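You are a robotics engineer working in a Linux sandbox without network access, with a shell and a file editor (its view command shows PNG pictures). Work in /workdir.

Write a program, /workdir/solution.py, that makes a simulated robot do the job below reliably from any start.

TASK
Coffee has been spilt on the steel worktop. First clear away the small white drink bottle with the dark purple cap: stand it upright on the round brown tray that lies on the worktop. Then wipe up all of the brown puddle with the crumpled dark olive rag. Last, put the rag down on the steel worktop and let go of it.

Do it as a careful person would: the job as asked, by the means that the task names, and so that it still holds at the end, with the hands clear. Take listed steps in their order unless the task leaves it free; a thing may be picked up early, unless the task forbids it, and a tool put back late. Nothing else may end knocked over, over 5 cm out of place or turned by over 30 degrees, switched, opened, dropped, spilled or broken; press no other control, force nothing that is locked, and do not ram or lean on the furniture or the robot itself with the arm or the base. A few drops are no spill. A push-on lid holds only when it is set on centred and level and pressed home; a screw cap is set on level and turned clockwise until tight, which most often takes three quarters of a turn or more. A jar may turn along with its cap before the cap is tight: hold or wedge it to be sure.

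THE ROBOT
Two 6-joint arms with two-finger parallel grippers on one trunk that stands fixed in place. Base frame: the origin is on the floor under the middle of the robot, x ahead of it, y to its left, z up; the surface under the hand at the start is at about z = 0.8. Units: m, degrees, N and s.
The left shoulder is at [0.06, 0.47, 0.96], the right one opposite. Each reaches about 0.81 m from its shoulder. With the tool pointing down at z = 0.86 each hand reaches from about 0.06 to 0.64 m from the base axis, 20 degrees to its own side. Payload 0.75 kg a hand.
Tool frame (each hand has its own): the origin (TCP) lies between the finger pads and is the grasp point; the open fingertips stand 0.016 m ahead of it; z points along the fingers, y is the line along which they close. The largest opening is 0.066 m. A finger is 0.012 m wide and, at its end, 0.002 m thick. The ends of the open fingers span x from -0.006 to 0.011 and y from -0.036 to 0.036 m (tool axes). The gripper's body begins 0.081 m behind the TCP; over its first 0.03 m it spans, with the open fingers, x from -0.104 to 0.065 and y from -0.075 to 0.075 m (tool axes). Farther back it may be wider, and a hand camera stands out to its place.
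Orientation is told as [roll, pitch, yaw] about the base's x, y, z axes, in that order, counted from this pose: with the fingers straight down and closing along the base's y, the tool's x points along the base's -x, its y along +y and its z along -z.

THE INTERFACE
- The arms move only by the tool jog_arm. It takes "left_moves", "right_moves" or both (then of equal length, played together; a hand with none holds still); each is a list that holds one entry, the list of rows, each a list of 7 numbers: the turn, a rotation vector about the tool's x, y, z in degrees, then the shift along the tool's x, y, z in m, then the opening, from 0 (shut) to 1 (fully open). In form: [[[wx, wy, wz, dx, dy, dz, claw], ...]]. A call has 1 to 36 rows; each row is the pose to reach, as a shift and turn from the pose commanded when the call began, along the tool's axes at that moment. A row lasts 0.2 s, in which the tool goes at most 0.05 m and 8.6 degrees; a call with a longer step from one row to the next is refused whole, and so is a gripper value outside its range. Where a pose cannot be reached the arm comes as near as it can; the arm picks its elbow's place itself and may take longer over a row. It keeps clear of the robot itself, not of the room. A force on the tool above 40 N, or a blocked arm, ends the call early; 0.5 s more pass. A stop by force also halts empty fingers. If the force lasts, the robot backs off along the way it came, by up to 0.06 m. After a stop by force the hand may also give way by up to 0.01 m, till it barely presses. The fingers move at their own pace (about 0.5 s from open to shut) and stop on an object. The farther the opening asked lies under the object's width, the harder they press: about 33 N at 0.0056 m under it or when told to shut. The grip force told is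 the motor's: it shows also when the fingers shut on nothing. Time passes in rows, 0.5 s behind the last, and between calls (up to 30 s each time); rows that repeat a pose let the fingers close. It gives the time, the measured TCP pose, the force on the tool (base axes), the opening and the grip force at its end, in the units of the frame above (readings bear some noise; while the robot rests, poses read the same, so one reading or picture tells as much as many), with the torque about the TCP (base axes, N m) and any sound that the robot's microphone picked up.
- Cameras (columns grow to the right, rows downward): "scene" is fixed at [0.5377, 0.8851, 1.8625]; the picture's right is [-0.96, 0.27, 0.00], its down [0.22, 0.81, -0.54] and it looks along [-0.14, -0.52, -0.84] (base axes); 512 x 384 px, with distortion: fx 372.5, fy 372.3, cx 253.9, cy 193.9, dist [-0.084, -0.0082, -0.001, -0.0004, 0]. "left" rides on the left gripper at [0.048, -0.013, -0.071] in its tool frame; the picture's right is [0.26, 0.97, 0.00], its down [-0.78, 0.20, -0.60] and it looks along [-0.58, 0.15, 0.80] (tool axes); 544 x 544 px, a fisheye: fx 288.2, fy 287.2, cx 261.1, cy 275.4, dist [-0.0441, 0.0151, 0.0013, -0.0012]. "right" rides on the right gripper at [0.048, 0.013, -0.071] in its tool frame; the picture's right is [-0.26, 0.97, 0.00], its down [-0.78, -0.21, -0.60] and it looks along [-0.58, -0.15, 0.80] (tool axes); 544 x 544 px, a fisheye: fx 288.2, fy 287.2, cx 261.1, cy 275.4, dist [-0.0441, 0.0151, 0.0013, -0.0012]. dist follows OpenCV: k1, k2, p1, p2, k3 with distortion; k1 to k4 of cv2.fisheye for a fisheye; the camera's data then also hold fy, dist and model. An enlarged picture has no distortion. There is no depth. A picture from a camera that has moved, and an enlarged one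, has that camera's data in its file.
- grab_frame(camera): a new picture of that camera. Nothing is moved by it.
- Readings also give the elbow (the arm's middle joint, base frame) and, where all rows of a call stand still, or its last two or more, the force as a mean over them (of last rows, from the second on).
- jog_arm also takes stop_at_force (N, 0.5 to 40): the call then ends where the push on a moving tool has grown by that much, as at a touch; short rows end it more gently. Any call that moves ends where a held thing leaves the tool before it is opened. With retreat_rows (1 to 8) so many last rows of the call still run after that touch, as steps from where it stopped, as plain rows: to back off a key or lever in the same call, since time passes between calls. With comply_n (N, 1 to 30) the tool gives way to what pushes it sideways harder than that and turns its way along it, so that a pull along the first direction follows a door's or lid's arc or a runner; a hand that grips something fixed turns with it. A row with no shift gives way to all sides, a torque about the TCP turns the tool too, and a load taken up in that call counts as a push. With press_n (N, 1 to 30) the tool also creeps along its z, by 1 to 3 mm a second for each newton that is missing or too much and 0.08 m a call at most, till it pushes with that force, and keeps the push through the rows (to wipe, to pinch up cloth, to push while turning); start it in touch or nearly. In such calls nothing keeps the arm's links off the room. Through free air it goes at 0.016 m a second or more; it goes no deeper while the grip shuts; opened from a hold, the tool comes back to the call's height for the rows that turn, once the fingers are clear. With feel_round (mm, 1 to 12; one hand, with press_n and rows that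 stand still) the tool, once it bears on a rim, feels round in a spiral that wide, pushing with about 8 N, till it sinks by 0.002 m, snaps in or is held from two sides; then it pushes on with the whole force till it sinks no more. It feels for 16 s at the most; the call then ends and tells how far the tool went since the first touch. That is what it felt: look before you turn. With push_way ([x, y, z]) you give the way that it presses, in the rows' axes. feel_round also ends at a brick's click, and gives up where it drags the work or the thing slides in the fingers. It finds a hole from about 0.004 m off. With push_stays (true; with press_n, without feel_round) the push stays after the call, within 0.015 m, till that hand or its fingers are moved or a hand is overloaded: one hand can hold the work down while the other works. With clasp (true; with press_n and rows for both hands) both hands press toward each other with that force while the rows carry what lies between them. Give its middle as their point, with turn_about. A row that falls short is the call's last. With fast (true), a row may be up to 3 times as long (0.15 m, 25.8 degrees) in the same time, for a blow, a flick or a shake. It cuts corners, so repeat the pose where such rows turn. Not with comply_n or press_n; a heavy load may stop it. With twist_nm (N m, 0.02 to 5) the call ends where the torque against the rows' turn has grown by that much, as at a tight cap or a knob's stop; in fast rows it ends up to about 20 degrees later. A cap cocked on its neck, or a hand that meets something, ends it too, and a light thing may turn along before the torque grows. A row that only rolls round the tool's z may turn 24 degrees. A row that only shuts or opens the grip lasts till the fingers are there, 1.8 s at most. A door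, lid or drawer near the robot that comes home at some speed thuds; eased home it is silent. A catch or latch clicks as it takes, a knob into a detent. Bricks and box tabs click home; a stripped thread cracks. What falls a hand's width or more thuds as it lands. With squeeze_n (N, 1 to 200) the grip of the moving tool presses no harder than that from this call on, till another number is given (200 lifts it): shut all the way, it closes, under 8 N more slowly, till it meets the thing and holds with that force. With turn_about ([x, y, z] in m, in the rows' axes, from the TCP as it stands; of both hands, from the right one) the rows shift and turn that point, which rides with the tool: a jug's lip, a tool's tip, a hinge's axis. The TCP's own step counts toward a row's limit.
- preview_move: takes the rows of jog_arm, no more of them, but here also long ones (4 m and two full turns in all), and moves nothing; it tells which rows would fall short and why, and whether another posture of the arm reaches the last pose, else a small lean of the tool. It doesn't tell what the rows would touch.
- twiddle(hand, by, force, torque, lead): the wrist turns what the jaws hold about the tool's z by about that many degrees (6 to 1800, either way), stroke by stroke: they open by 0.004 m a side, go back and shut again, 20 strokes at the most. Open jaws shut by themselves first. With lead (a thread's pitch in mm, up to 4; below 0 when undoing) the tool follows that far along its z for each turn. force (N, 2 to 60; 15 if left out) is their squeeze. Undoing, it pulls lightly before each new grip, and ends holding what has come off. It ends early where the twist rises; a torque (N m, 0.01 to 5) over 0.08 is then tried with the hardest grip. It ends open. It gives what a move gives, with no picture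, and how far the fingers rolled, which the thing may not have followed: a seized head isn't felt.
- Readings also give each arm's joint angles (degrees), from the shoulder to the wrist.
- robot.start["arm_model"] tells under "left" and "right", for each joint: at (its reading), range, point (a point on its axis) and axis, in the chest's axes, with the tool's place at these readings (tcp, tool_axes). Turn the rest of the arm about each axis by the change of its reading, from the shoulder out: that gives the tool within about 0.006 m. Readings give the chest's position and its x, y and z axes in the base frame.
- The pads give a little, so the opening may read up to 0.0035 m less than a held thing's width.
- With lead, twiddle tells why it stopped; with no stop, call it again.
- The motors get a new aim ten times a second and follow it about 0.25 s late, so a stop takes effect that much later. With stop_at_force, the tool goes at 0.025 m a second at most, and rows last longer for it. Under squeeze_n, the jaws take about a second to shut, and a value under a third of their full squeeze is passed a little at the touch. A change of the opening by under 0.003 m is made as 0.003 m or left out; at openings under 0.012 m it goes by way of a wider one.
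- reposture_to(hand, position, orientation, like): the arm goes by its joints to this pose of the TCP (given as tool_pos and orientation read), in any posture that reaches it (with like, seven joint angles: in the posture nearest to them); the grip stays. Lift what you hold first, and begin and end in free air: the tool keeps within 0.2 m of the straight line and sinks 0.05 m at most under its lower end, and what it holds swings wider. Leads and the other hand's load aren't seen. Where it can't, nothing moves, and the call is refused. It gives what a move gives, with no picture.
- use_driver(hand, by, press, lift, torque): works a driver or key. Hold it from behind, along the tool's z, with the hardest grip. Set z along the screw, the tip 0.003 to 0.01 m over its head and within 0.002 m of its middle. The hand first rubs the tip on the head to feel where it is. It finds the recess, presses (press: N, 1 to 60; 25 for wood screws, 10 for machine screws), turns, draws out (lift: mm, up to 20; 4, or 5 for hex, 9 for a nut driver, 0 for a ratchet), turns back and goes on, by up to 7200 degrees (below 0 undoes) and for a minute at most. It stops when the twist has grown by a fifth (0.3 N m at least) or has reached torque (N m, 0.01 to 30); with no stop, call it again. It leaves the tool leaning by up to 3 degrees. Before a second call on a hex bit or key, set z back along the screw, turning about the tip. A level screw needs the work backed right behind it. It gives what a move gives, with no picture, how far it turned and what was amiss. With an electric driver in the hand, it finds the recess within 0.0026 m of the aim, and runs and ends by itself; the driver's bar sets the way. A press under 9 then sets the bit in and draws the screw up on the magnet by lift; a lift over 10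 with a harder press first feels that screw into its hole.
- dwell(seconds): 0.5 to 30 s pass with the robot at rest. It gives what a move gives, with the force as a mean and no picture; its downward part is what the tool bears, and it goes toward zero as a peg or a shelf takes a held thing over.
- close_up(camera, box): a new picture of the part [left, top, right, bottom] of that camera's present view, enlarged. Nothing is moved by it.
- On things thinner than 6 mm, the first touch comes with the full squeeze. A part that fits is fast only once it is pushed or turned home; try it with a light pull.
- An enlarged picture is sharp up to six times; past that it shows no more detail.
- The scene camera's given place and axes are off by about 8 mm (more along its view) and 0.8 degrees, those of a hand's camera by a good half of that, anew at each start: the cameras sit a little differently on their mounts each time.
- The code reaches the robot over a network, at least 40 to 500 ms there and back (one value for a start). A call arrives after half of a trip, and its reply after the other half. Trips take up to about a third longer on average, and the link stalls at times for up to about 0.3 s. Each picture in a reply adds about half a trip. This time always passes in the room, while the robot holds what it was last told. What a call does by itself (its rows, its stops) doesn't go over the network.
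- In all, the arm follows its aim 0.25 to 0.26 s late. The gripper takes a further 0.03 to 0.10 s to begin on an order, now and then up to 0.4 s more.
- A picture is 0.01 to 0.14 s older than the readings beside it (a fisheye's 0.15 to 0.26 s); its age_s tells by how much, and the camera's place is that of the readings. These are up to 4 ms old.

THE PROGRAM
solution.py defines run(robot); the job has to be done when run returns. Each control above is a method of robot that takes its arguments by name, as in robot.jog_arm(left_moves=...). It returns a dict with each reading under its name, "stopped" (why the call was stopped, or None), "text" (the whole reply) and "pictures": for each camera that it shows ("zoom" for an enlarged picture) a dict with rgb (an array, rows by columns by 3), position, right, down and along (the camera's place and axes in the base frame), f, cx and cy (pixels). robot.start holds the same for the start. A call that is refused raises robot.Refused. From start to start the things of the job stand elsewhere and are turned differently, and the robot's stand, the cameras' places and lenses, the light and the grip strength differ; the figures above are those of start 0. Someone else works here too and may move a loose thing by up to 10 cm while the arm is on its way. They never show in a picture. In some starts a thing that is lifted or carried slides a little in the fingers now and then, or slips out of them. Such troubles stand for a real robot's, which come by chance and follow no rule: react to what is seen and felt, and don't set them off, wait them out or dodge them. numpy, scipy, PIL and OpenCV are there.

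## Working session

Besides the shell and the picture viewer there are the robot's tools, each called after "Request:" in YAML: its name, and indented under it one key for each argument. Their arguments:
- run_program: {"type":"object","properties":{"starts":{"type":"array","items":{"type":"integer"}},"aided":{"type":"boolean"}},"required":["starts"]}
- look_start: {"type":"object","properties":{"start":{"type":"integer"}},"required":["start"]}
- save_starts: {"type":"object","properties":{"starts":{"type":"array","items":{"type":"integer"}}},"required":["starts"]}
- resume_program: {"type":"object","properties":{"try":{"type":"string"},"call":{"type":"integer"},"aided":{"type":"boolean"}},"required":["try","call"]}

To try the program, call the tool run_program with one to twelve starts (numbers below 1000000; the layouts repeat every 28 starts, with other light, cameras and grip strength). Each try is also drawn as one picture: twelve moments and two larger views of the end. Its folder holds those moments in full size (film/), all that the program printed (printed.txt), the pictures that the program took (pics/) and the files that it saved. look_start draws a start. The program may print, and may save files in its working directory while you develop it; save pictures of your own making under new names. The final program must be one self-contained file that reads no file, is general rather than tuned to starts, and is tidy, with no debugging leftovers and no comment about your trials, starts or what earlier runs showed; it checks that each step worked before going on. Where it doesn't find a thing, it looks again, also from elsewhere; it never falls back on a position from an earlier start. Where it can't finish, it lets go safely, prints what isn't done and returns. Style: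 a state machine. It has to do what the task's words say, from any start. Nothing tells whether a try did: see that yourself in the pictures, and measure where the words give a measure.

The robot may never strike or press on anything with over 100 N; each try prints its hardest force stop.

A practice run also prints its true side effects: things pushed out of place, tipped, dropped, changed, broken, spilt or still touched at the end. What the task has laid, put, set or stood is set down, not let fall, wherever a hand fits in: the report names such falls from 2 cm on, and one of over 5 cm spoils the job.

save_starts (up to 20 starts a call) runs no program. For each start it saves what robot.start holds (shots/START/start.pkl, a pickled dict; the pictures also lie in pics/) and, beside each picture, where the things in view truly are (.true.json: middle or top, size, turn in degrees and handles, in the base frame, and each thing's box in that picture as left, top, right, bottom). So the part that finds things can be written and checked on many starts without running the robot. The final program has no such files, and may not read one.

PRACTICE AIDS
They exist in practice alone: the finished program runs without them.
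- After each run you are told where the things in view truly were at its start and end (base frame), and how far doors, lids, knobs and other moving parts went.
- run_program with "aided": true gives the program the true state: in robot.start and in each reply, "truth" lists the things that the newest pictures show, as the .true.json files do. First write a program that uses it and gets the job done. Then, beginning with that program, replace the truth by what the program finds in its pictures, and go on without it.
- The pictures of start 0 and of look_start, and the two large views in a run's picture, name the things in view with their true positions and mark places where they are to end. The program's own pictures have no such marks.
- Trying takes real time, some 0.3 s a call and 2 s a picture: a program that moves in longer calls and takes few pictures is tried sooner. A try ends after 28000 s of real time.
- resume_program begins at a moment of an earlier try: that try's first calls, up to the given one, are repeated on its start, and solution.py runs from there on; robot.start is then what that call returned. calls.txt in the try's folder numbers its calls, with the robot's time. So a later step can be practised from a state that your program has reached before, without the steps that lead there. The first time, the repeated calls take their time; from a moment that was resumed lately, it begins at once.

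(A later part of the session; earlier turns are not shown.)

Request:
run_program:
  starts: [86,87,88,89,90,91,92,93]
  aided: true

```text
start 86: the program ran to its end; ended at 91 s after 62 calls; force stops 0; side effects: none; picture: runs/031_start86/film.png
truly, at the start (base frame, m): yoghurt drink bottle middle [0.415, -0.067, 0.893], turned -88.0 degrees; serving tray middle [0.48, 0.18, 0.812], turned -90.0 degrees; wiping rag middle [0.528, -0.125, 0.814], its own corners [[0.463, -0.073, 0.802], [0.552, -0.043, 0.802], [0.533, -0.035, 0.804], [0.459, -0.235, 0.811]], 31% lying open; steel worktop top [0.5, 0.2, 0.8], turned -90.0 degrees; bottle cap middle [0.415, -0.067, 0.98], turned -88.0 degrees; scale tare key middle [0.459, -0.547, 0.823], slid to -0.0 (shut 0.0, open 0.002); bottle cap middle [0.648, -0.668, 1.034], turned -145.0 degrees; tumbler middle [0.45, -0.92, 0.846], turned -90.0 degrees; saucer middle [0.52, 0.439, 0.81], turned -90.0 degrees; lemon juice bottle middle [0.648, -0.668, 0.919], turned -145.0 degrees; bottle cap middle [0.628, -0.49, 1.106], turned 20.0 degrees; bar scale middle [0.506, -0.472, 0.815], turned -82.0 degrees; blood orange syrup bottle middle [0.628, -0.49, 0.957], turned 20.0 degrees; scale power key middle [0.44, -0.412, 0.823], slid to -0.0 (shut 0.0, open 0.002); bottle cap middle [0.72, -0.512, 1.081], turned -140.0 degrees; bottle cap middle [0.753, -0.595, 1.126], turned -140.0 degrees
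truly, at the end (base frame, m): yoghurt drink bottle middle [0.483, 0.174, 0.898], turned -66.0 degrees; serving tray middle [0.48, 0.18, 0.812], turned -90.0 degrees; wiping rag middle [0.528, -0.125, 0.814], its own corners [[0.463, -0.073, 0.802], [0.552, -0.043, 0.802], [0.533, -0.035, 0.804], [0.459, -0.235, 0.811]], 31% lying open; steel worktop top [0.5, 0.2, 0.8], turned -90.0 degrees; scale power key middle [0.44, -0.412, 0.823], slid to -0.0 (shut 0.0, open 0.002); scale tare key middle [0.459, -0.547, 0.823], slid to -0.0 (shut 0.0, open 0.002); bottle cap middle [0.628, -0.49, 1.106], turned 20.0 degrees; coffee cup middle [0.311, 0.713, 0.834], turned -178.0 degrees; bar scale middle [0.506, -0.472, 0.815], turned -82.0 degrees; coffee cup middle [0.508, 0.578, 0.834], turned -117.0 degrees; bottle cap middle [0.483, 0.174, 0.985], turned -66.0 degrees; saucer middle [0.52, 0.439, 0.81], turned -90.0 degrees; blood orange syrup bottle middle [0.628, -0.49, 0.957], turned 20.0 degrees; bottle cap middle [0.664, -0.396, 1.034], turned -98.0 degrees; bottle cap middle [0.648, -0.668, 1.034], turned -145.0 degrees
truly, parts that move: scale tare key slides from 0 (shut) to 2 (open) mm: -0 at the start, -0 to -0 on the way, -0 at the end; scale power key slides from 0 (shut) to 2 (open) mm: -0 at the start, -0 to -0 on the way, -0 at the end
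push -90 at [ 0.42 -0.08  0.98]
Done: the bottle stands on the tray, the puddle is wiped up, the rag is put down.
find_bott@0 locate_tr@5 choose_ca@6 hover_by_@6 grasp_cap@8 carry_bot@14 recover_b@27 find_bott@30 locate_tr@33 choose_ca@34 hover_by_@34 grasp_cap@36 carry_bot@43 set_bottl@52 check_bot@58 find_spil@62 t 90.3

start 87: the program ran to its end; ended at 93 s after 66 calls; force stops 0; side effects: none; picture: runs/031_start87/film.png
truly, at the start (base frame, m): yoghurt drink bottle middle [0.41, -0.052, 0.893], turned -22.0 degrees; serving tray middle [0.48, 0.18, 0.812], turned -90.0 degrees; wiping rag middle [0.528, -0.125, 0.814], its own corners [[0.463, -0.073, 0.802], [0.552, -0.043, 0.802], [0.533, -0.035, 0.804], [0.459, -0.235, 0.811]], 31% lying open; steel worktop top [0.5, 0.2, 0.8], turned -90.0 degrees; bottle cap middle [0.41, -0.052, 0.98], turned -22.0 degrees; bottle cap middle [0.686, -0.303, 0.949], turned -110.0 degrees; mint sprig middle [0.673, -0.233, 0.837], turned -90.0 degrees; ribbed glass middle [0.673, -0.233, 0.836], turned -90.0 degrees; saucer middle [0.52, 0.439, 0.81], turned -90.0 degrees; bar spoon middle [0.736, -0.175, 0.959], turned 132.0 degrees; steel muddler middle [0.719, -0.204, 0.883], turned -90.0 degrees; bottle cap middle [0.664, -0.396, 1.034], turned -98.0 degrees; squeeze bottle middle [0.686, -0.303, 0.869], turned -110.0 degrees; bar scale middle [0.506, -0.472, 0.815], turned -82.0 degrees; coconut milk bottle middle [0.664, -0.396, 0.919], turned -98.0 degrees
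truly, at the end (base frame, m): yoghurt drink bottle middle [0.482, 0.155, 0.898], turned -2.0 degrees; serving tray middle [0.48, 0.18, 0.812], turned -90.0 degrees; wiping rag middle [0.528, -0.125, 0.814], its own corners [[0.463, -0.073, 0.802], [0.552, -0.043, 0.802], [0.533, -0.035, 0.804], [0.459, -0.235, 0.811]], 31% lying open; steel worktop top [0.5, 0.2, 0.8], turned -90.0 degrees; scale power key middle [0.44, -0.412, 0.823], slid to -0.0 (shut 0.0, open 0.002); scale tare key middle [0.459, -0.547, 0.823], slid to -0.0 (shut 0.0, open 0.002); bottle cap middle [0.628, -0.49, 1.106], turned 20.0 degrees; coffee cup middle [0.311, 0.713, 0.834], turned -178.0 degrees; bar scale middle [0.506, -0.472, 0.815], turned -82.0 degrees; coffee cup middle [0.508, 0.578, 0.834], turned -117.0 degrees; saucer middle [0.52, 0.439, 0.81], turned -90.0 degrees; bottle cap middle [0.482, 0.155, 0.985], turned -2.0 degrees; blood orange syrup bottle middle [0.628, -0.49, 0.957], turned 20.0 degrees; bottle cap middle [0.664, -0.396, 1.034], turned -98.0 degrees; bottle cap middle [0.648, -0.668, 1.034], turned -145.0 degrees; coconut milk bottle middle [0.664, -0.396, 0.919], turned -98.0 degrees
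truly, parts that move: scale tare key slides from 0 (shut) to 2 (open) mm: -0 at the start, -0 to -0 on the way, -0 at the end; scale power key slides from 0 (shut) to 2 (open) mm: -0 at the start, -0 to -0 on the way, -0 at the end
push -40 at [ 0.41 -0.06  0.98]
Done: the bottle stands on the tray, the puddle is wiped up, the rag is put down.
find_bott@0 locate_tr@5 choose_ca@6 hover_by_@6 grasp_cap@8 carry_bot@18 recover_b@31 find_bott@34 locate_tr@37 choose_ca@38 hover_by_@38 grasp_cap@40 carry_bot@47 set_bottl@56 check_bot@62 find_spil@66 t 92.9

start 88: the program ran to its end; ended at 86 s after 63 calls; force stops 0; side effects: none; picture: runs/031_start88/film.png
truly, at the start (base frame, m): yoghurt drink bottle middle [0.391, -0.045, 0.893], turned -179.0 degrees; serving tray middle [0.48, 0.18, 0.812], turned -90.0 degrees; wiping rag middle [0.528, -0.125, 0.814], its own corners [[0.463, -0.073, 0.802], [0.552, -0.043, 0.802], [0.533, -0.035, 0.804], [0.459, -0.235, 0.811]], 31% lying open; steel worktop top [0.5, 0.2, 0.8], turned -90.0 degrees; bottle cap middle [0.391, -0.045, 0.98], turned -179.0 degrees; scale power key middle [0.44, -0.412, 0.823], slid to -0.0 (shut 0.0, open 0.002); bottle cap middle [0.686, -0.303, 0.949], turned -110.0 degrees; mint sprig middle [0.673, -0.233, 0.837], turned -90.0 degrees; saucer middle [0.52, 0.439, 0.81], turned -90.0 degrees; bar spoon middle [0.736, -0.175, 0.959], turned 132.0 degrees; ribbed glass middle [0.673, -0.233, 0.836], turned -90.0 degrees; steel muddler middle [0.719, -0.204, 0.883], turned -90.0 degrees; bottle cap middle [0.664, -0.396, 1.034], turned -98.0 degrees; squeeze bottle middle [0.686, -0.303, 0.869], turned -110.0 degrees; long muddler middle [0.772, -0.179, 0.977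], turned -90.0 degrees; bar spoon middle [0.772, -0.106, 0.958], turned -8.0 degrees
truly, at the end (base frame, m): yoghurt drink bottle middle [0.487, 0.17, 0.898], turned -157.0 degrees; serving tray middle [0.48, 0.18, 0.812], turned -90.0 degrees; wiping rag middle [0.528, -0.125, 0.814], its own corners [[0.463, -0.073, 0.802], [0.552, -0.043, 0.802], [0.533, -0.035, 0.804], [0.459, -0.235, 0.811]], 31% lying open; steel worktop top [0.5, 0.2, 0.8], turned -90.0 degrees; scale power key middle [0.44, -0.412, 0.823], slid to -0.0 (shut 0.0, open 0.002); scale tare key middle [0.459, -0.547, 0.823], slid to -0.0 (shut 0.0, open 0.002); bottle cap middle [0.628, -0.49, 1.106], turned 20.0 degrees; bar scale middle [0.506, -0.472, 0.815], turned -82.0 degrees; coffee cup middle [0.311, 0.713, 0.834], turned -178.0 degrees; coffee cup middle [0.508, 0.578, 0.834], turned -117.0 degrees; bottle cap middle [0.487, 0.17, 0.985], turned -157.0 degrees; saucer middle [0.52, 0.439, 0.81], turned -90.0 degrees; blood orange syrup bottle middle [0.628, -0.49, 0.957], turned 20.0 degrees; bottle cap middle [0.664, -0.396, 1.034], turned -98.0 degrees; bottle cap middle [0.648, -0.668, 1.034], turned -145.0 degrees; coconut milk bottle middle [0.664, -0.396, 0.919], turned -98.0 degrees
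truly, parts that move: scale power key slides from 0 (shut) to 2 (open) mm: -0 at the start, -0 to -0 on the way, -0 at the end; scale tare key slides from 0 (shut) to 2 (open) mm: -0 at the start, -0 to -0 on the way, -0 at the end
push -90 at [ 0.4  -0.04  0.97]
Done: the bottle stands on the tray, the puddle is wiped up, the rag is put down.
find_bott@0 locate_tr@5 choose_ca@6 hover_by_@6 grasp_cap@8 carry_bot@14 recover_b@27 find_bott@30 locate_tr@33 choose_ca@34 hover_by_@34 grasp_cap@36 carry_bot@45 set_bottl@53 check_bot@59 find_spil@63 t 85.9

start 89: the program ran to its end; ended at 115 s after 68 calls; force stops 0; side effects: none; picture: runs/031_start89/film.png
truly, at the start (base frame, m): yoghurt drink bottle middle [0.45, -0.052, 0.893], turned 164.0 degrees; serving tray middle [0.53, 0.18, 0.812], turned -90.0 degrees; wiping rag middle [0.578, -0.125, 0.814], its own corners [[0.513, -0.073, 0.802], [0.602, -0.043, 0.802], [0.583, -0.036, 0.804], [0.509, -0.235, 0.811]], 31% lying open; steel worktop top [0.55, 0.2, 0.8], turned -90.0 degrees; bottle cap middle [0.45, -0.052, 0.98], turned 164.0 degrees; tumbler middle [0.5, -0.92, 0.846], turned -90.0 degrees; bottle cap middle [0.698, -0.668, 1.034], turned -145.0 degrees; lemon juice bottle middle [0.698, -0.668, 0.919], turned -145.0 degrees; bar scale middle [0.556, -0.472, 0.815], turned -82.0 degrees; scale power key middle [0.49, -0.413, 0.823], slid to -0.0 (shut 0.0, open 0.002); bottle cap middle [0.678, -0.49, 1.106], turned 20.0 degrees; blood orange syrup bottle middle [0.678, -0.49, 0.957], turned 20.0 degrees; saucer middle [0.571, 0.439, 0.81], turned -90.0 degrees
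truly, at the end (base frame, m): yoghurt drink bottle middle [0.536, 0.196, 0.898], turned -175.0 degrees; serving tray middle [0.53, 0.18, 0.812], turned -90.0 degrees; wiping rag middle [0.578, -0.125, 0.814], its own corners [[0.513, -0.073, 0.802], [0.602, -0.043, 0.802], [0.583, -0.036, 0.804], [0.509, -0.235, 0.811]], 31% lying open; steel worktop top [0.55, 0.2, 0.8], turned -90.0 degrees; scale power key middle [0.49, -0.413, 0.823], slid to -0.0 (shut 0.0, open 0.002); scale tare key middle [0.509, -0.547, 0.823], slid to -0.0 (shut 0.0, open 0.002); coffee cup middle [0.361, 0.713, 0.834], turned -178.0 degrees; bottle cap middle [0.536, 0.196, 0.985], turned -175.0 degrees; bar scale middle [0.556, -0.472, 0.815], turned -82.0 degrees; bottle cap middle [0.678, -0.49, 1.106], turned 20.0 degrees; coffee cup middle [0.558, 0.578, 0.834], turned -117.0 degrees; saucer middle [0.571, 0.439, 0.81], turned -90.0 degrees; blood orange syrup bottle middle [0.678, -0.49, 0.957], turned 20.0 degrees
truly, parts that move: scale power key slides from 0 (shut) to 2 (open) mm: -0 at the start, -0 to -0 on the way, -0 at the end; scale tare key slides from 0 (shut) to 2 (open) mm: -0 at the start, -0 to -0 on the way, -0 at the end
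push -20 at [ 0.45 -0.06  0.98]
Done: the bottle stands on the tray, the puddle is wiped up, the rag is put down.
find_bott@0 locate_tr@5 choose_ca@6 hover_by_@6 grasp_cap@8 carry_bot@21 recover_b@34 find_bott@37 locate_tr@40 choose_ca@41 hover_by_@41 grasp_cap@43 carry_bot@49 set_bottl@58 check_bot@64 find_spil@68 t 114.1

start 90: the program ran to its end; ended at 92 s after 62 calls; force stops 0; side effects: none; picture: runs/031_start90/film.png
truly, at the start (base frame, m): yoghurt drink bottle middle [0.459, -0.048, 0.893], turned -82.0 degrees; serving tray middle [0.53, 0.18, 0.812], turned -90.0 degrees; wiping rag middle [0.578, -0.125, 0.814], its own corners [[0.513, -0.073, 0.802], [0.602, -0.043, 0.802], [0.583, -0.035, 0.804], [0.509, -0.235, 0.811]], 31% lying open; steel worktop top [0.55, 0.2, 0.8], turned -90.0 degrees; bottle cap middle [0.459, -0.048, 0.98], turned -82.0 degrees; saucer middle [0.57, 0.439, 0.81], turned -90.0 degrees
truly, at the end (base frame, m): yoghurt drink bottle middle [0.52, 0.158, 0.898], turned -62.0 degrees; serving tray middle [0.53, 0.18, 0.812], turned -90.0 degrees; wiping rag middle [0.578, -0.125, 0.814], its own corners [[0.513, -0.073, 0.802], [0.602, -0.043, 0.802], [0.583, -0.035, 0.804], [0.509, -0.235, 0.811]], 31% lying open; steel worktop top [0.55, 0.2, 0.8], turned -90.0 degrees; scale power key middle [0.49, -0.412, 0.823], slid to -0.0 (shut 0.0, open 0.002); coffee cup middle [0.361, 0.713, 0.834], turned -178.0 degrees; scale tare key middle [0.509, -0.547, 0.823], slid to -0.0 (shut 0.0, open 0.002); bar scale middle [0.556, -0.472, 0.815], turned -82.0 degrees; bottle cap middle [0.678, -0.49, 1.106], turned 20.0 degrees; coffee cup middle [0.558, 0.578, 0.834], turned -117.0 degrees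; bottle cap middle [0.52, 0.158, 0.985], turned -62.0 degrees; saucer middle [0.57, 0.439, 0.81], turned -90.0 degrees; blood orange syrup bottle middle [0.678, -0.49, 0.957], turned 20.0 degrees
truly, parts that move: scale power key slides from 0 (shut) to 2 (open) mm: -0 at the start, -0 to -0 on the way, -0 at the end; scale tare key slides from 0 (shut) to 2 (open) mm: -0 at the start, -0 to -0 on the way, -0 at the end
push -90 at [ 0.47 -0.05  0.98]
Done: the bottle stands on the tray, the puddle is wiped up, the rag is put down.
find_bott@0 locate_tr@4 choose_ca@5 hover_by_@5 grasp_cap@7 carry_bot@16 recover_b@29 find_bott@32 locate_tr@35 choose_ca@36 hover_by_@36 grasp_cap@38 carry_bot@44 set_bottl@52 check_bot@58 find_spil@62 t 91.8

start 91: the program ran to its end; ended at 101 s after 68 calls; force stops 0; side effects: none; picture: runs/031_start91/film.png
truly, at the start (base frame, m): yoghurt drink bottle middle [0.414, -0.075, 0.893], turned 85.0 degrees; serving tray middle [0.48, 0.18, 0.812], turned -90.0 degrees; wiping rag middle [0.528, -0.125, 0.814], its own corners [[0.463, -0.073, 0.802], [0.552, -0.043, 0.802], [0.533, -0.035, 0.804], [0.459, -0.235, 0.811]], 31% lying open; steel worktop top [0.5, 0.2, 0.8], turned -90.0 degrees; bottle cap middle [0.414, -0.075, 0.98], turned 85.0 degrees; saucer middle [0.52, 0.439, 0.81], turned -90.0 degrees; scale power key middle [0.44, -0.412, 0.823], slid to -0.0 (shut 0.0, open 0.002)
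truly, at the end (base frame, m): yoghurt drink bottle middle [0.501, 0.195, 0.898], turned 111.0 degrees; serving tray middle [0.48, 0.18, 0.812], turned -90.0 degrees; wiping rag middle [0.528, -0.125, 0.814], its own corners [[0.463, -0.073, 0.802], [0.552, -0.043, 0.802], [0.533, -0.035, 0.804], [0.459, -0.235, 0.811]], 31% lying open; steel worktop top [0.5, 0.2, 0.8], turned -90.0 degrees; scale power key middle [0.44, -0.412, 0.823], slid to -0.0 (shut 0.0, open 0.002); scale tare key middle [0.459, -0.547, 0.823], slid to -0.0 (shut 0.0, open 0.002); bottle cap middle [0.628, -0.49, 1.106], turned 20.0 degrees; coffee cup middle [0.311, 0.713, 0.834], turned -178.0 degrees; bar scale middle [0.506, -0.472, 0.815], turned -82.0 degrees; coffee cup middle [0.508, 0.578, 0.834], turned -117.0 degrees; bottle cap middle [0.501, 0.195, 0.985], turned 111.0 degrees; saucer middle [0.52, 0.439, 0.81], turned -90.0 degrees; blood orange syrup bottle middle [0.628, -0.49, 0.957], turned 20.0 degrees; bottle cap middle [0.664, -0.396, 1.034], turned -98.0 degrees; bottle cap middle [0.648, -0.668, 1.034], turned -145.0 degrees; coffee cup middle [0.495, 0.748, 0.834], turned -156.0 degrees
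truly, parts that move: scale power key slides from 0 (shut) to 2 (open) mm: -0 at the start, -0 to -0 on the way, -0 at the end; scale tare key slides from 0 (shut) to 2 (open) mm: -0 at the start, -0 to -0 on the way, -0 at the end
push -120 at [ 0.42 -0.08  0.98]
Done: the bottle stands on the tray, the puddle is wiped up, the rag is put down.
find_bott@0 locate_tr@4 choose_ca@5 hover_by_@5 grasp_cap@7 carry_bot@20 recover_b@34 find_bott@37 locate_tr@40 choose_ca@41 hover_by_@41 grasp_cap@43 carry_bot@49 set_bottl@58 check_bot@64 find_spil@68 t 101.0

start 92: the program ran to its end; ended at 103 s after 63 calls; force stops 0; side effects: none; picture: runs/031_start92/film.png
truly, at the start (base frame, m): yoghurt drink bottle middle [0.447, -0.059, 0.893], turned -178.0 degrees; serving tray middle [0.53, 0.18, 0.812], turned -90.0 degrees; wiping rag middle [0.578, -0.125, 0.814], its own corners [[0.513, -0.073, 0.802], [0.602, -0.043, 0.802], [0.583, -0.036, 0.804], [0.509, -0.235, 0.811]], 31% lying open; steel worktop top [0.55, 0.2, 0.8], turned -90.0 degrees; bottle cap middle [0.447, -0.059, 0.98], turned -178.0 degrees; scale power key middle [0.49, -0.413, 0.823], slid to -0.0 (shut 0.0, open 0.002)
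truly, at the end (base frame, m): yoghurt drink bottle middle [0.544, 0.208, 0.898], turned -151.0 degrees; serving tray middle [0.53, 0.18, 0.812], turned -90.0 degrees; wiping rag middle [0.578, -0.125, 0.814], its own corners [[0.513, -0.073, 0.802], [0.602, -0.043, 0.802], [0.583, -0.036, 0.804], [0.509, -0.235, 0.811]], 31% lying open; steel worktop top [0.55, 0.2, 0.8], turned -90.0 degrees; scale power key middle [0.49, -0.413, 0.823], slid to -0.0 (shut 0.0, open 0.002); scale tare key middle [0.509, -0.547, 0.823], slid to -0.0 (shut 0.0, open 0.002); coffee cup middle [0.361, 0.713, 0.834], turned -178.0 degrees; bottle cap middle [0.544, 0.208, 0.985], turned -151.0 degrees; bar scale middle [0.556, -0.472, 0.815], turned -82.0 degrees; bottle cap middle [0.678, -0.49, 1.106], turned 20.0 degrees; coffee cup middle [0.558, 0.578, 0.834], turned -117.0 degrees; saucer middle [0.571, 0.439, 0.81], turned -90.0 degrees; blood orange syrup bottle middle [0.678, -0.49, 0.957], turned 20.0 degrees
truly, parts that move: scale power key slides from 0 (shut) to 2 (open) mm: -0 at the start, -0 to -0 on the way, -0 at the end; scale tare key slides from 0 (shut) to 2 (open) mm: -0 at the start, -0 to -0 on the way, -0 at the end
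push -120 at [ 0.44 -0.07  0.98]
Done: the bottle stands on the tray, the puddle is wiped up, the rag is put down.
find_bott@0 locate_tr@5 choose_ca@6 hover_by_@6 grasp_cap@8 carry_bot@14 recover_b@29 find_bott@32 locate_tr@35 choose_ca@36 hover_by_@36 grasp_cap@38 carry_bot@44 set_bottl@53 check_bot@59 find_spil@63 t 102.4

start 93: the program ran to its end; ended at 276 s after 130 calls; force stops 0; side effects: none; picture: runs/031_start93/film.png
truly, at the start (base frame, m): yoghurt drink bottle middle [0.407, -0.045, 0.893], turned 5.0 degrees; serving tray middle [0.48, 0.18, 0.812], turned -90.0 degrees; wiping rag middle [0.528, -0.125, 0.814], its own corners [[0.463, -0.073, 0.802], [0.552, -0.043, 0.802], [0.533, -0.035, 0.804], [0.459, -0.235, 0.811]], 31% lying open; steel worktop top [0.5, 0.2, 0.8], turned -90.0 degrees; bottle cap middle [0.407, -0.045, 0.98], turned 5.0 degrees; scale power key middle [0.44, -0.412, 0.823], slid to -0.0 (shut 0.0, open 0.002); mint sprig middle [0.673, -0.233, 0.837], turned -90.0 degrees; ribbed glass middle [0.673, -0.233, 0.836], turned -90.0 degrees; bottle cap middle [0.686, -0.303, 0.949], turned -110.0 degrees; bar spoon middle [0.736, -0.175, 0.959], turned 132.0 degrees; steel muddler middle [0.719, -0.204, 0.883], turned -90.0 degrees; saucer middle [0.52, 0.439, 0.81], turned -90.0 degrees; squeeze bottle middle [0.686, -0.303, 0.869], turned -110.0 degrees; bar spoon middle [0.772, -0.106, 0.958], turned -8.0 degrees; bottle cap middle [0.664, -0.396, 1.034], turned -98.0 degrees; long muddler middle [0.772, -0.179, 0.977], turned -90.0 degrees
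truly, at the end (base frame, m): yoghurt drink bottle middle [0.455, 0.185, 0.898], turned -137.0 degrees; serving tray middle [0.48, 0.18, 0.812], turned -90.0 degrees; wiping rag middle [0.528, -0.125, 0.814], its own corners [[0.463, -0.073, 0.802], [0.552, -0.043, 0.802], [0.533, -0.035, 0.804], [0.459, -0.235, 0.811]], 31% lying open; steel worktop top [0.5, 0.2, 0.8], turned -90.0 degrees; scale power key middle [0.44, -0.412, 0.823], slid to -0.0 (shut 0.0, open 0.002); scale tare key middle [0.459, -0.547, 0.823], slid to -0.0 (shut 0.0, open 0.002); bottle cap middle [0.628, -0.49, 1.106], turned 20.0 degrees; bottle cap middle [0.455, 0.185, 0.985], turned -137.0 degrees; coffee cup middle [0.311, 0.713, 0.834], turned -178.0 degrees; bar scale middle [0.506, -0.472, 0.815], turned -82.0 degrees; coffee cup middle [0.508, 0.578, 0.834], turned -117.0 degrees; saucer middle [0.52, 0.439, 0.81], turned -90.0 degrees; blood orange syrup bottle middle [0.628, -0.49, 0.957], turned 20.0 degrees; bottle cap middle [0.664, -0.396, 1.034], turned -98.0 degrees; bottle cap middle [0.648, -0.668, 1.034], turned -145.0 degrees
truly, parts that move: scale power key slides from 0 (shut) to 2 (open) mm: -0 at the start, -0 to -0 on the way, -0 at the end; scale tare key slides from 0 (shut) to 2 (open) mm: -0 at the start, -0 to -0 on the way, -0 at the end
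push -90 at [ 0.41 -0.04  0.97]
Done: the bottle stands on the tray, the puddle is wiped up, the rag is put down.
find_bott@0 locate_tr@5 choose_ca@6 hover_by_@6 grasp_cap@8 carry_bot@14 recover_b@27 find_bott@30 grasp_cap@36 raise_bot@48 recover_b@62 find_bott@65 grasp_cap@72 raise_bot@82 recover_b@96 find_bott@99 locate_tr@103 choose_ca@104 hover_by_@104 grasp_cap@106 carry_bot@112 set_bottl@120 check_bot@126 find_spil@130 t 275.4
```

```bash
cd /workdir; ls; ls dev src; wc -l src/*.py; cat src/40_job.py
```

```text
__pycache__
build.sh
dev
pics
runs
shots
show.py
solution.py
src
start0
tmp
dev:
base0.py
bottleonly.py
cam0.py
e1.py
e2.py
e3.py
e4.py
e5.py
e6.py
e7.py
e8.py
e9.py
endpics.py
endview.py
load.py
lyingset.py
mont.py
nostart.py
o1.py
onepass.py
peek.py
pics.py
picseq.sh
ragdrop.py
ragshuffle.py
righthand.py
rimdrop.py
shortfirst.py
shuffle.py
st1.py
t_113.py
t_area.py
t_area2.py
t_cap.py
t_cap2.py
t_cap3.py
t_cap4.py
t_cap5.py
t_force.py
t_lens.py
t_ly2.py
t_lying.py
t_lying2.py
t_lying3.py
t_mask.py
t_mask2.py
t_mover.py
t_one.py
t_pud.py
t_pud2.py
t_pud3.py
t_stain.py
t_tips.py
topple.py
trace.py
views.py

src:
10_head.py
20_vision.py
30_hand.py
40_job.py
   80 src/10_head.py
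  335 src/20_vision.py
  129 src/30_hand.py
  392 src/40_job.py
  936 total


# ---------------------------------------------------------------- the job

class GiveUp(Exception):
    """The job can't be finished."""


def wiping_path(points):
    """Corners of two crossing zigzags that cover the points and a margin round them."""
    middle = points.mean(0)
    axes = np.linalg.eigh(np.cov((points - middle).T) + 1e-9 * np.eye(2))[1].T
    corners = []
    for lanes, strokes in (axes, axes[::-1]):
        side, along = (points - middle) @ lanes, (points - middle) @ strokes
        count = int(np.ceil(np.ptp(side) / LANE)) + 1
        for number, offset in enumerate(np.linspace(side.min(), side.max(), count)):
            near = along[np.abs(side - offset) <= max(LANE, np.abs(side - offset).min())]
            ends = [near.min() - WIPE_MARGIN, near.max() + WIPE_MARGIN]
            corners += [middle + offset * lanes + end * strokes for end in ends[::1 if number % 2 else -1]]
    return np.array(corners)


class Job:
    """The state machine. Each state returns the next one; the last returns None."""

    MOST_VISITS = 8

    def __init__(self, robot):
        self.robot = robot
        self.left, self.right = Hand(robot, "left"), Hand(robot, "right")
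        self.cap = self.tray = self.spill = self.stains = self.rag = self.dry_side = None
        self.carrier, self.axis, self.cap_z, self.set_down = self.left, UP, None, False
        self.clear_places = []
        self.undone = ["stand the bottle on the tray", "wipe up the puddle", "put the rag down"]

    def run(self):
        state, visits = self.find_bottle, Counter()
        try:
            while state is not None:
                visits[state.__name__] += 1
                if visits[state.__name__] > self.MOST_VISITS:
                    raise GiveUp(f"no success at the step '{state.__name__}'")
                state = state()
            print("Done: the bottle stands on the tray, the puddle is wiped up, the rag is put down.")
        except (GiveUp, self.robot.Refused) as trouble:
            print(f"Stopped: {trouble}. Not done: {', '.join(self.undone)}.")
            self.let_go_safely()

    # ---- looking and keeping clear

    def look_at_scene(self):
        return View(self.robot.grab_frame(camera="scene")["pictures"]["scene"], "scene")

    def work_pose(self, spot, z):
        """The right hand's pose at a spot, or at the nearest place that it reaches. The farther out
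        it works, the more it leans back, which keeps its bracket off the things at the back."""
        hand = self.right
        spot = hand.within(at_height(spot, z), WORK_REACH[1])
        tilt = max(np.interp(hand.reach_to(spot), WORK_REACH, WORK_TILT), np.interp(spot[0], (0.45, 0.65), (0, 35)))
        return spot, hand.facing(spot, tilt)

    def point_at(self, spot):
        """Holds the right hand high, with its fingers pointing at a spot on the worktop."""
        spot, attitude = self.work_pose(spot, TOP_Z)
        self.right.travel(spot - 0.24 * attitude[:, 2], attitude, OVER_RAG)

    def look_down(self, spot):
        self.point_at(spot)
        return self.right.look()

    def park(self, hand):
        place = at_height(hand.shoulder + [0.21, 0, 0], OVER_BOTTLE)
        if flat_distance(hand.position, place) > 0.04:
            hand.travel(place, hand.facing(place, 0), OVER_BOTTLE)

    def back_off(self, hand):
        """Opens the hand and draws it back along its fingers and up."""
        hand.grip(1.0)
        away = hand.position - 0.1 * hand.attitude[:, 2]
        hand.move(at_height(away, max(away[2], hand.position[2] + 0.05)))

    def let_go_safely(self):
        for hand in (self.left, self.right):
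            try:
                if hand.claw < 1:
                    hand.press_down(TOUCH, TOP_Z)
                    self.back_off(hand)
                self.park(hand)
            except self.robot.Refused:
                pass

    # ---- the bottle

    def views(self):
        """Pictures of the worktop from one place after another, and last from the fixed camera."""
        for hand, other, place in ((self.left, self.right, (0.28, 0.14)), (self.right, self.left, (0.28, -0.2)),
                                   (self.left, self.right, (0.25, 0.28)), (self.left, self.right, (0.30, 0.02))):
            self.park(other)
            place = at_height(place, OVER_BOTTLE)
            hand.travel(place, hand.facing(place, 25), OVER_BOTTLE)
            yield hand.look()
        self.park(self.left)
        yield self.look_at_scene()

    def find_bottle(self):
        for view in self.views():
            self.cap, self.axis = find_cap(view), UP
            if self.cap is not None:
                return self.locate_tray
            if self.sees_lying_bottle(view):
                return self.grasp_cap
        raise GiveUp("no bottle in sight")

    def locate_tray(self):
        for view in chain([self.look_at_scene()], self.views()):
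            self.tray = find_tray(view)
            if self.tray is not None:
                return self.choose_carrier
        raise GiveUp("no tray in sight")

    def sees_lying_bottle(self, view):
        """Whether the picture shows the bottle on its side, and a look from over its cap bears that out."""
        lying = find_lying_bottle(view)
        if lying is None:
            return False
        cap, axis = lying
        hand, other = sorted((self.left, self.right), key=lambda hand: hand.reach_to(cap))
        self.park(other)
        place = hand.within(at_height(cap, OVER_BOTTLE), min(hand.reach_to(cap) - 0.1, 0.45))
        hand.travel(place, hand.facing(place, 25), OVER_BOTTLE)
        view = hand.look()
        lying = find_lying_bottle(view) if find_cap(view) is None else None
        cap = None if lying is None else find_cap(view, axis=lying[1], near=lying[0])
        if cap is not None:
            self.carrier, self.cap, self.axis = hand, cap, lying[1]
        return cap is not None

    def landing(self, hand):
        """Where the hand sets the bottle down: the tray's middle, or a little short of it if that is far."""
        return hand.within(self.tray, max(CAP_REACH[0], hand.reach_to(self.tray) - ON_TRAY / 2))

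    def carrying_reach(self, hand):
        return max(hand.reach_to(self.cap), hand.reach_to(self.landing(hand)))

    def choose_carrier(self):
        """Takes the hand that has to stretch less, and gets the other out of the way."""
        self.carrier, other = sorted((self.left, self.right), key=self.carrying_reach)
        self.park(other)
        return self.hover_by_cap

    def cap_attitude(self):
        """The attitude for gripping the cap. The fingers always close square to the bottle's axis."""
        hand = self.carrier
        if self.axis is UP:
            return hand.facing(self.cap, np.interp(self.carrying_reach(hand), CAP_REACH, CAP_TILT))
        closing = unit(np.cross(self.axis, hand.facing(self.cap, 18)[:, 2]))
        fingers = rotation(closing, -RAISING_TILT) @ -self.axis
        return np.column_stack([np.cross(closing, fingers), closing, fingers])

    def hover_by_cap(self):
        """Brings the hand's camera near the cap and sees where it really is."""
        hand, attitude = self.carrier, self.cap_attitude()
        place = self.cap - 0.12 * attitude[:, 2]
        hand.travel(at_height(place, max(place[2], self.cap[2] + 0.07)), attitude, self.cap[2] + 0.07)
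        expected, self.cap = self.cap, find_cap(hand.look())
        if self.cap is None:
            return self.find_bottle
        if self.set_down and flat_distance(self.cap, self.tray) < ON_TRAY:
            return self.check_bottle
        return self.choose_carrier if flat_distance(self.cap, expected) > 0.04 else self.grasp_cap

    def grasp_cap(self):
        """Closes in on the cap by sight and shuts the fingers on it."""
        hand, attitude = self.carrier, self.cap_attitude()
        for gap in (0.05, 0.0, 0.0, 0.0) if self.axis is UP else (0.12, 0.05, 0.0, 0.0, 0.0):
            arrived = hand.settle(self.cap - gap * attitude[:, 2], attitude, within=0.003, pace=0.02)
            cap = find_cap(hand.look(), self.axis, near=self.cap)
            if not arrived or (cap is None and gap > 0):
                return self.recover_bottle
            if cap is None:  # too deep in the hand's shadow; the opening will tell if it is there
                break
            expected, self.cap = self.cap, cap
            if np.linalg.norm(cap - expected) > 0.04:
                return self.recover_bottle
            if np.linalg.norm(cap - hand.position) < 0.004:
                break
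        hand.grip(0.0)
        if abs(hand.opening - 2 * CAP_RADIUS) > 0.006:
            return self.recover_bottle
        self.set_down = False
        if self.axis is not UP:
            return self.raise_bottle
        self.cap_z = hand.position[2]
        self.clear_places = self.clear_places or [self.cap, self.landing(hand)]
        return self.carry_bottle

    def raise_bottle(self):
        """Stands a lying bottle up. The grip can't hold it level, so it is tipped up over the edge of
        its foot, which is first drawn clear of what it lies against, till it hangs from its cap.
        The hand ends askew to the arm, where the wrist turns freely. Since the rag or the tray's rim
        may be under it, the bottle is then stood where it stood at first or on the tray."""
        hand, hinge = self.carrier, np.cross(self.axis, UP)
        lever, attitude = CAP_ABOVE_FOOT * self.axis + BOTTLE_RADIUS * UP, hand.attitude
        stand = hand.position - lever + 0.05 * self.axis
        askew = (heading(rotation(hinge, 90) @ attitude[:, 2]) - hand.bearing(stand) + 180) % 360 - 180
        for angle in range(10, 100, 10):
            tip = rotation(hinge, angle)
            swing = rotation(UP, np.interp(angle, (40, 90), (0, np.copysign(35, askew) - askew)))
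            place = stand + swing @ (BOTTLE_RADIUS * self.axis + tip @ lever) + 0.03 * UP * angle / 90
            if not hand.move(place, swing @ tip @ attitude, pace=0.02) or not self.holds_bottle():
                break
        else:
            self.cap_z = TOP_Z + CAP_ABOVE_FOOT
            self.carry(min(self.clear_places, key=lambda place: flat_distance(place, stand), default=stand))
        if self.holds_bottle():
            hand.press_down(TOUCH, TOP_Z + BOTTLE_RADIUS)
        return self.recover_bottle

    def holds_bottle(self):
        return self.carrier.opening > CAP_RADIUS

    def carry(self, goal):
        """Carries the bottle upright, just over the tray's rim, and tells whether it has got there. It goes
        in stages that begin at the full height; the first is short, since the arm sags as its joints turn about."""
        hand, height = self.carrier, self.cap_z + LIFT
        upright, bearing, stride = hand.attitude, hand.bearing(hand.position), 0.02
        for _ in range(20):
            if not self.holds_bottle():
                break
            way = at_height(goal - hand.position, 0)
            if np.linalg.norm(way) < 0.025 and hand.position[2] > self.cap_z + LIFT / 2:
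                return True
            if hand.stopped:  # a straight arm can read its friction as a force: bend it, keeping off the tray
                inward = unit(at_height(hand.shoulder - hand.position, 0))
                step = 0.06 * (inward - unit(way) * (inward @ unit(way)))
            elif hand.position[2] < height - 0.008:
                step = np.zeros(3)
            else:
                step, stride = unit(way) * min(np.linalg.norm(way), stride), 0.07
            place = at_height(hand.position + step, height)
            hand.move(place, rotation(UP, hand.bearing(place) - bearing) @ upright, pace=0.016)
        return False

    def carry_bottle(self):
        """Carries the bottle over the tray, and sees that the tray is still there."""
        hand = self.carrier
        if self.carry(self.landing(hand)):
            self.update_tray()
            if flat_distance(hand.position, self.landing(hand)) < 0.04:
                return self.set_bottle_down
        return self.carry_bottle if self.holds_bottle() else self.recover_bottle

    def update_tray(self):
        tray = find_tray(self.look_at_scene())
        self.tray = self.tray if tray is None else tray

    def set_bottle_down(self):
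        hand, standing = self.carrier, self.cap_z + TRAY_FLOOR
        landed = hand.press_down(TOUCH, standing - 0.03)
        if not self.holds_bottle():
            return self.recover_bottle
        if not landed:
            return self.carry_bottle
        self.set_down = True
        self.back_off(hand)
        return self.check_bottle

    def recover_bottle(self):
        """Frees the fingers and starts over."""
        self.back_off(self.carrier)
        return self.find_bottle

    def check_bottle(self):
        """Sees that the bottle stands free and upright, well inside the tray."""
        self.cap = find_cap(self.carrier.look())
        self.park(self.carrier)
        self.update_tray()
        if self.cap is None or flat_distance(self.cap, self.tray) > ON_TRAY:
            return self.find_bottle
        self.undone = self.undone[-2:]
        return self.find_spill

    # ---- the puddle and the rag

    def search(self, find, spots):
        """Looks down at one spot after another till the finder has a patch, then looks straight at that."""
        for spot in spots:
            patch = find(self.look_down(spot), spot, self.tray)
            for _ in range(3):
                if patch is None or flat_distance(patch.middle, spot) < 0.03:
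                    break
                spot = patch.middle
                patch = find(self.look_down(spot), spot, self.tray)
            if patch is not None:
                return patch
        return None

    def find_spill(self):
        self.spill = self.search(find_puddle, LOOK_SPOTS)
        if self.spill is None:
            raise GiveUp("no puddle in sight")
        self.stains = self.spill.points
        return self.locate_rag

    def locate_rag(self):
        known = [] if self.rag is None else [self.rag]
        patch = self.search(find_rag, known + LOOK_SPOTS[::-1])
        if patch is None:
            raise GiveUp("no rag in sight")
        self.rag = patch.core
        if self.dry_side is None:
            self.dry_side = unit(patch.middle - self.spill.middle)
        return self.pinch_rag

    def pinch_rag(self):
        """Presses the open fingers on the thick middle of the rag and shuts them."""
        hand = self.right
        spot, attitude = self.work_pose(self.rag, TOP_Z + RAG_HEIGHT / 2)
        hand.settle(spot - 0.14 * attitude[:, 2], attitude, within=0.015)
        patch = find_rag(hand.look(), spot, self.tray)
        if patch is not None:
            if flat_distance(patch.core, self.rag) > 0.03:
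                self.rag = patch.core
                return self.locate_rag
            spot, attitude = self.work_pose(patch.core, spot[2])
        hand.settle(spot + 0.05 * UP, attitude, within=0.01, pace=0.02)
        if not rag_lies_at(hand.look(), spot):
            return self.locate_rag
        hand.press_down(PINCH_PRESS, TOP_Z - 0.01)
        hand.grip(0.0, PINCH_PRESS)
        if self.holds_rag():
            hand.settle(at_height(hand.position, OVER_RAG), within=0.02, pace=0.02)
        return self.wipe if self.holds_rag() else self.recover_rag

    def holds_rag(self):
        return self.right.opening > 0.002

    def recover_rag(self):
        """The fingers don't hold the rag: frees them and looks for it, first where the hand is."""
        self.rag = self.right.position
        self.back_off(self.right)
        return self.locate_rag

    def lower_rag(self, spot):
        """Carries the rag over a spot and lowers it till it bears on the worktop."""
        hand = self.right
        spot, attitude = self.work_pose(spot, TOP_Z + RAG_HEIGHT / 2)
        hand.travel(at_height(spot, OVER_RAG), attitude, OVER_RAG)
        if not self.holds_rag():
            return False
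        hand.move(spot + 0.03 * UP, attitude, pace=0.02)
        return self.holds_rag() and hand.press_down(TOUCH, TOP_Z - 0.01) and self.holds_rag()

    def beside_spill(self, distance):
        """A place on the side of the spill where the rag lay, with room for the rag beside the tray."""
        place = self.spill.middle + distance * self.dry_side
        way = at_height(place - self.tray, 0)
        return place + unit(way) * max(0.0, TRAY_RADIUS + RAG_SPREAD - np.linalg.norm(way))

    def wipe(self):
        """Sets the rag down beside the coffee and rubs it to and fro over all of it."""
        self.update_tray()
        entry = self.beside_spill(np.max((self.spill.points - self.spill.middle[:2]) @ self.dry_side[:2]) + 0.08)
        through = self.lower_rag(entry) and self.right.sweep([*wiping_path(self.stains), entry[:2]], TOUCH)
        if not self.holds_rag():
            return self.recover_rag
        return self.put_rag_down if through else self.wipe

    def put_rag_down(self):
        if not self.lower_rag(self.beside_spill(0.21)):
            return self.put_rag_down if self.holds_rag() else self.recover_rag
        self.rag = self.right.position
        self.back_off(self.right)
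        return self.check_worktop

    def check_worktop(self):
        """Sees that no coffee is left and that the rag has stayed on the worktop."""
        self.point_at(self.spill.middle)
        rim = self.spill.middle[:2] + (np.ptp(self.spill.points, axis=0).max() / 2 + 0.06) * circle(16)
        self.stains = find_stains(self.right.look_closely([at_height(point, TOP_Z) for point in rim]), self.spill)
        if self.stains is not None:
            return self.locate_rag
        self.undone = self.undone[-1:]
        if self.search(find_rag, [self.rag] + LOOK_SPOTS[::-1]) is None:
            raise GiveUp("the rag is not to be seen on the worktop")
        self.park(self.right)
        return None


def run(robot):
    Job(robot).run()
```

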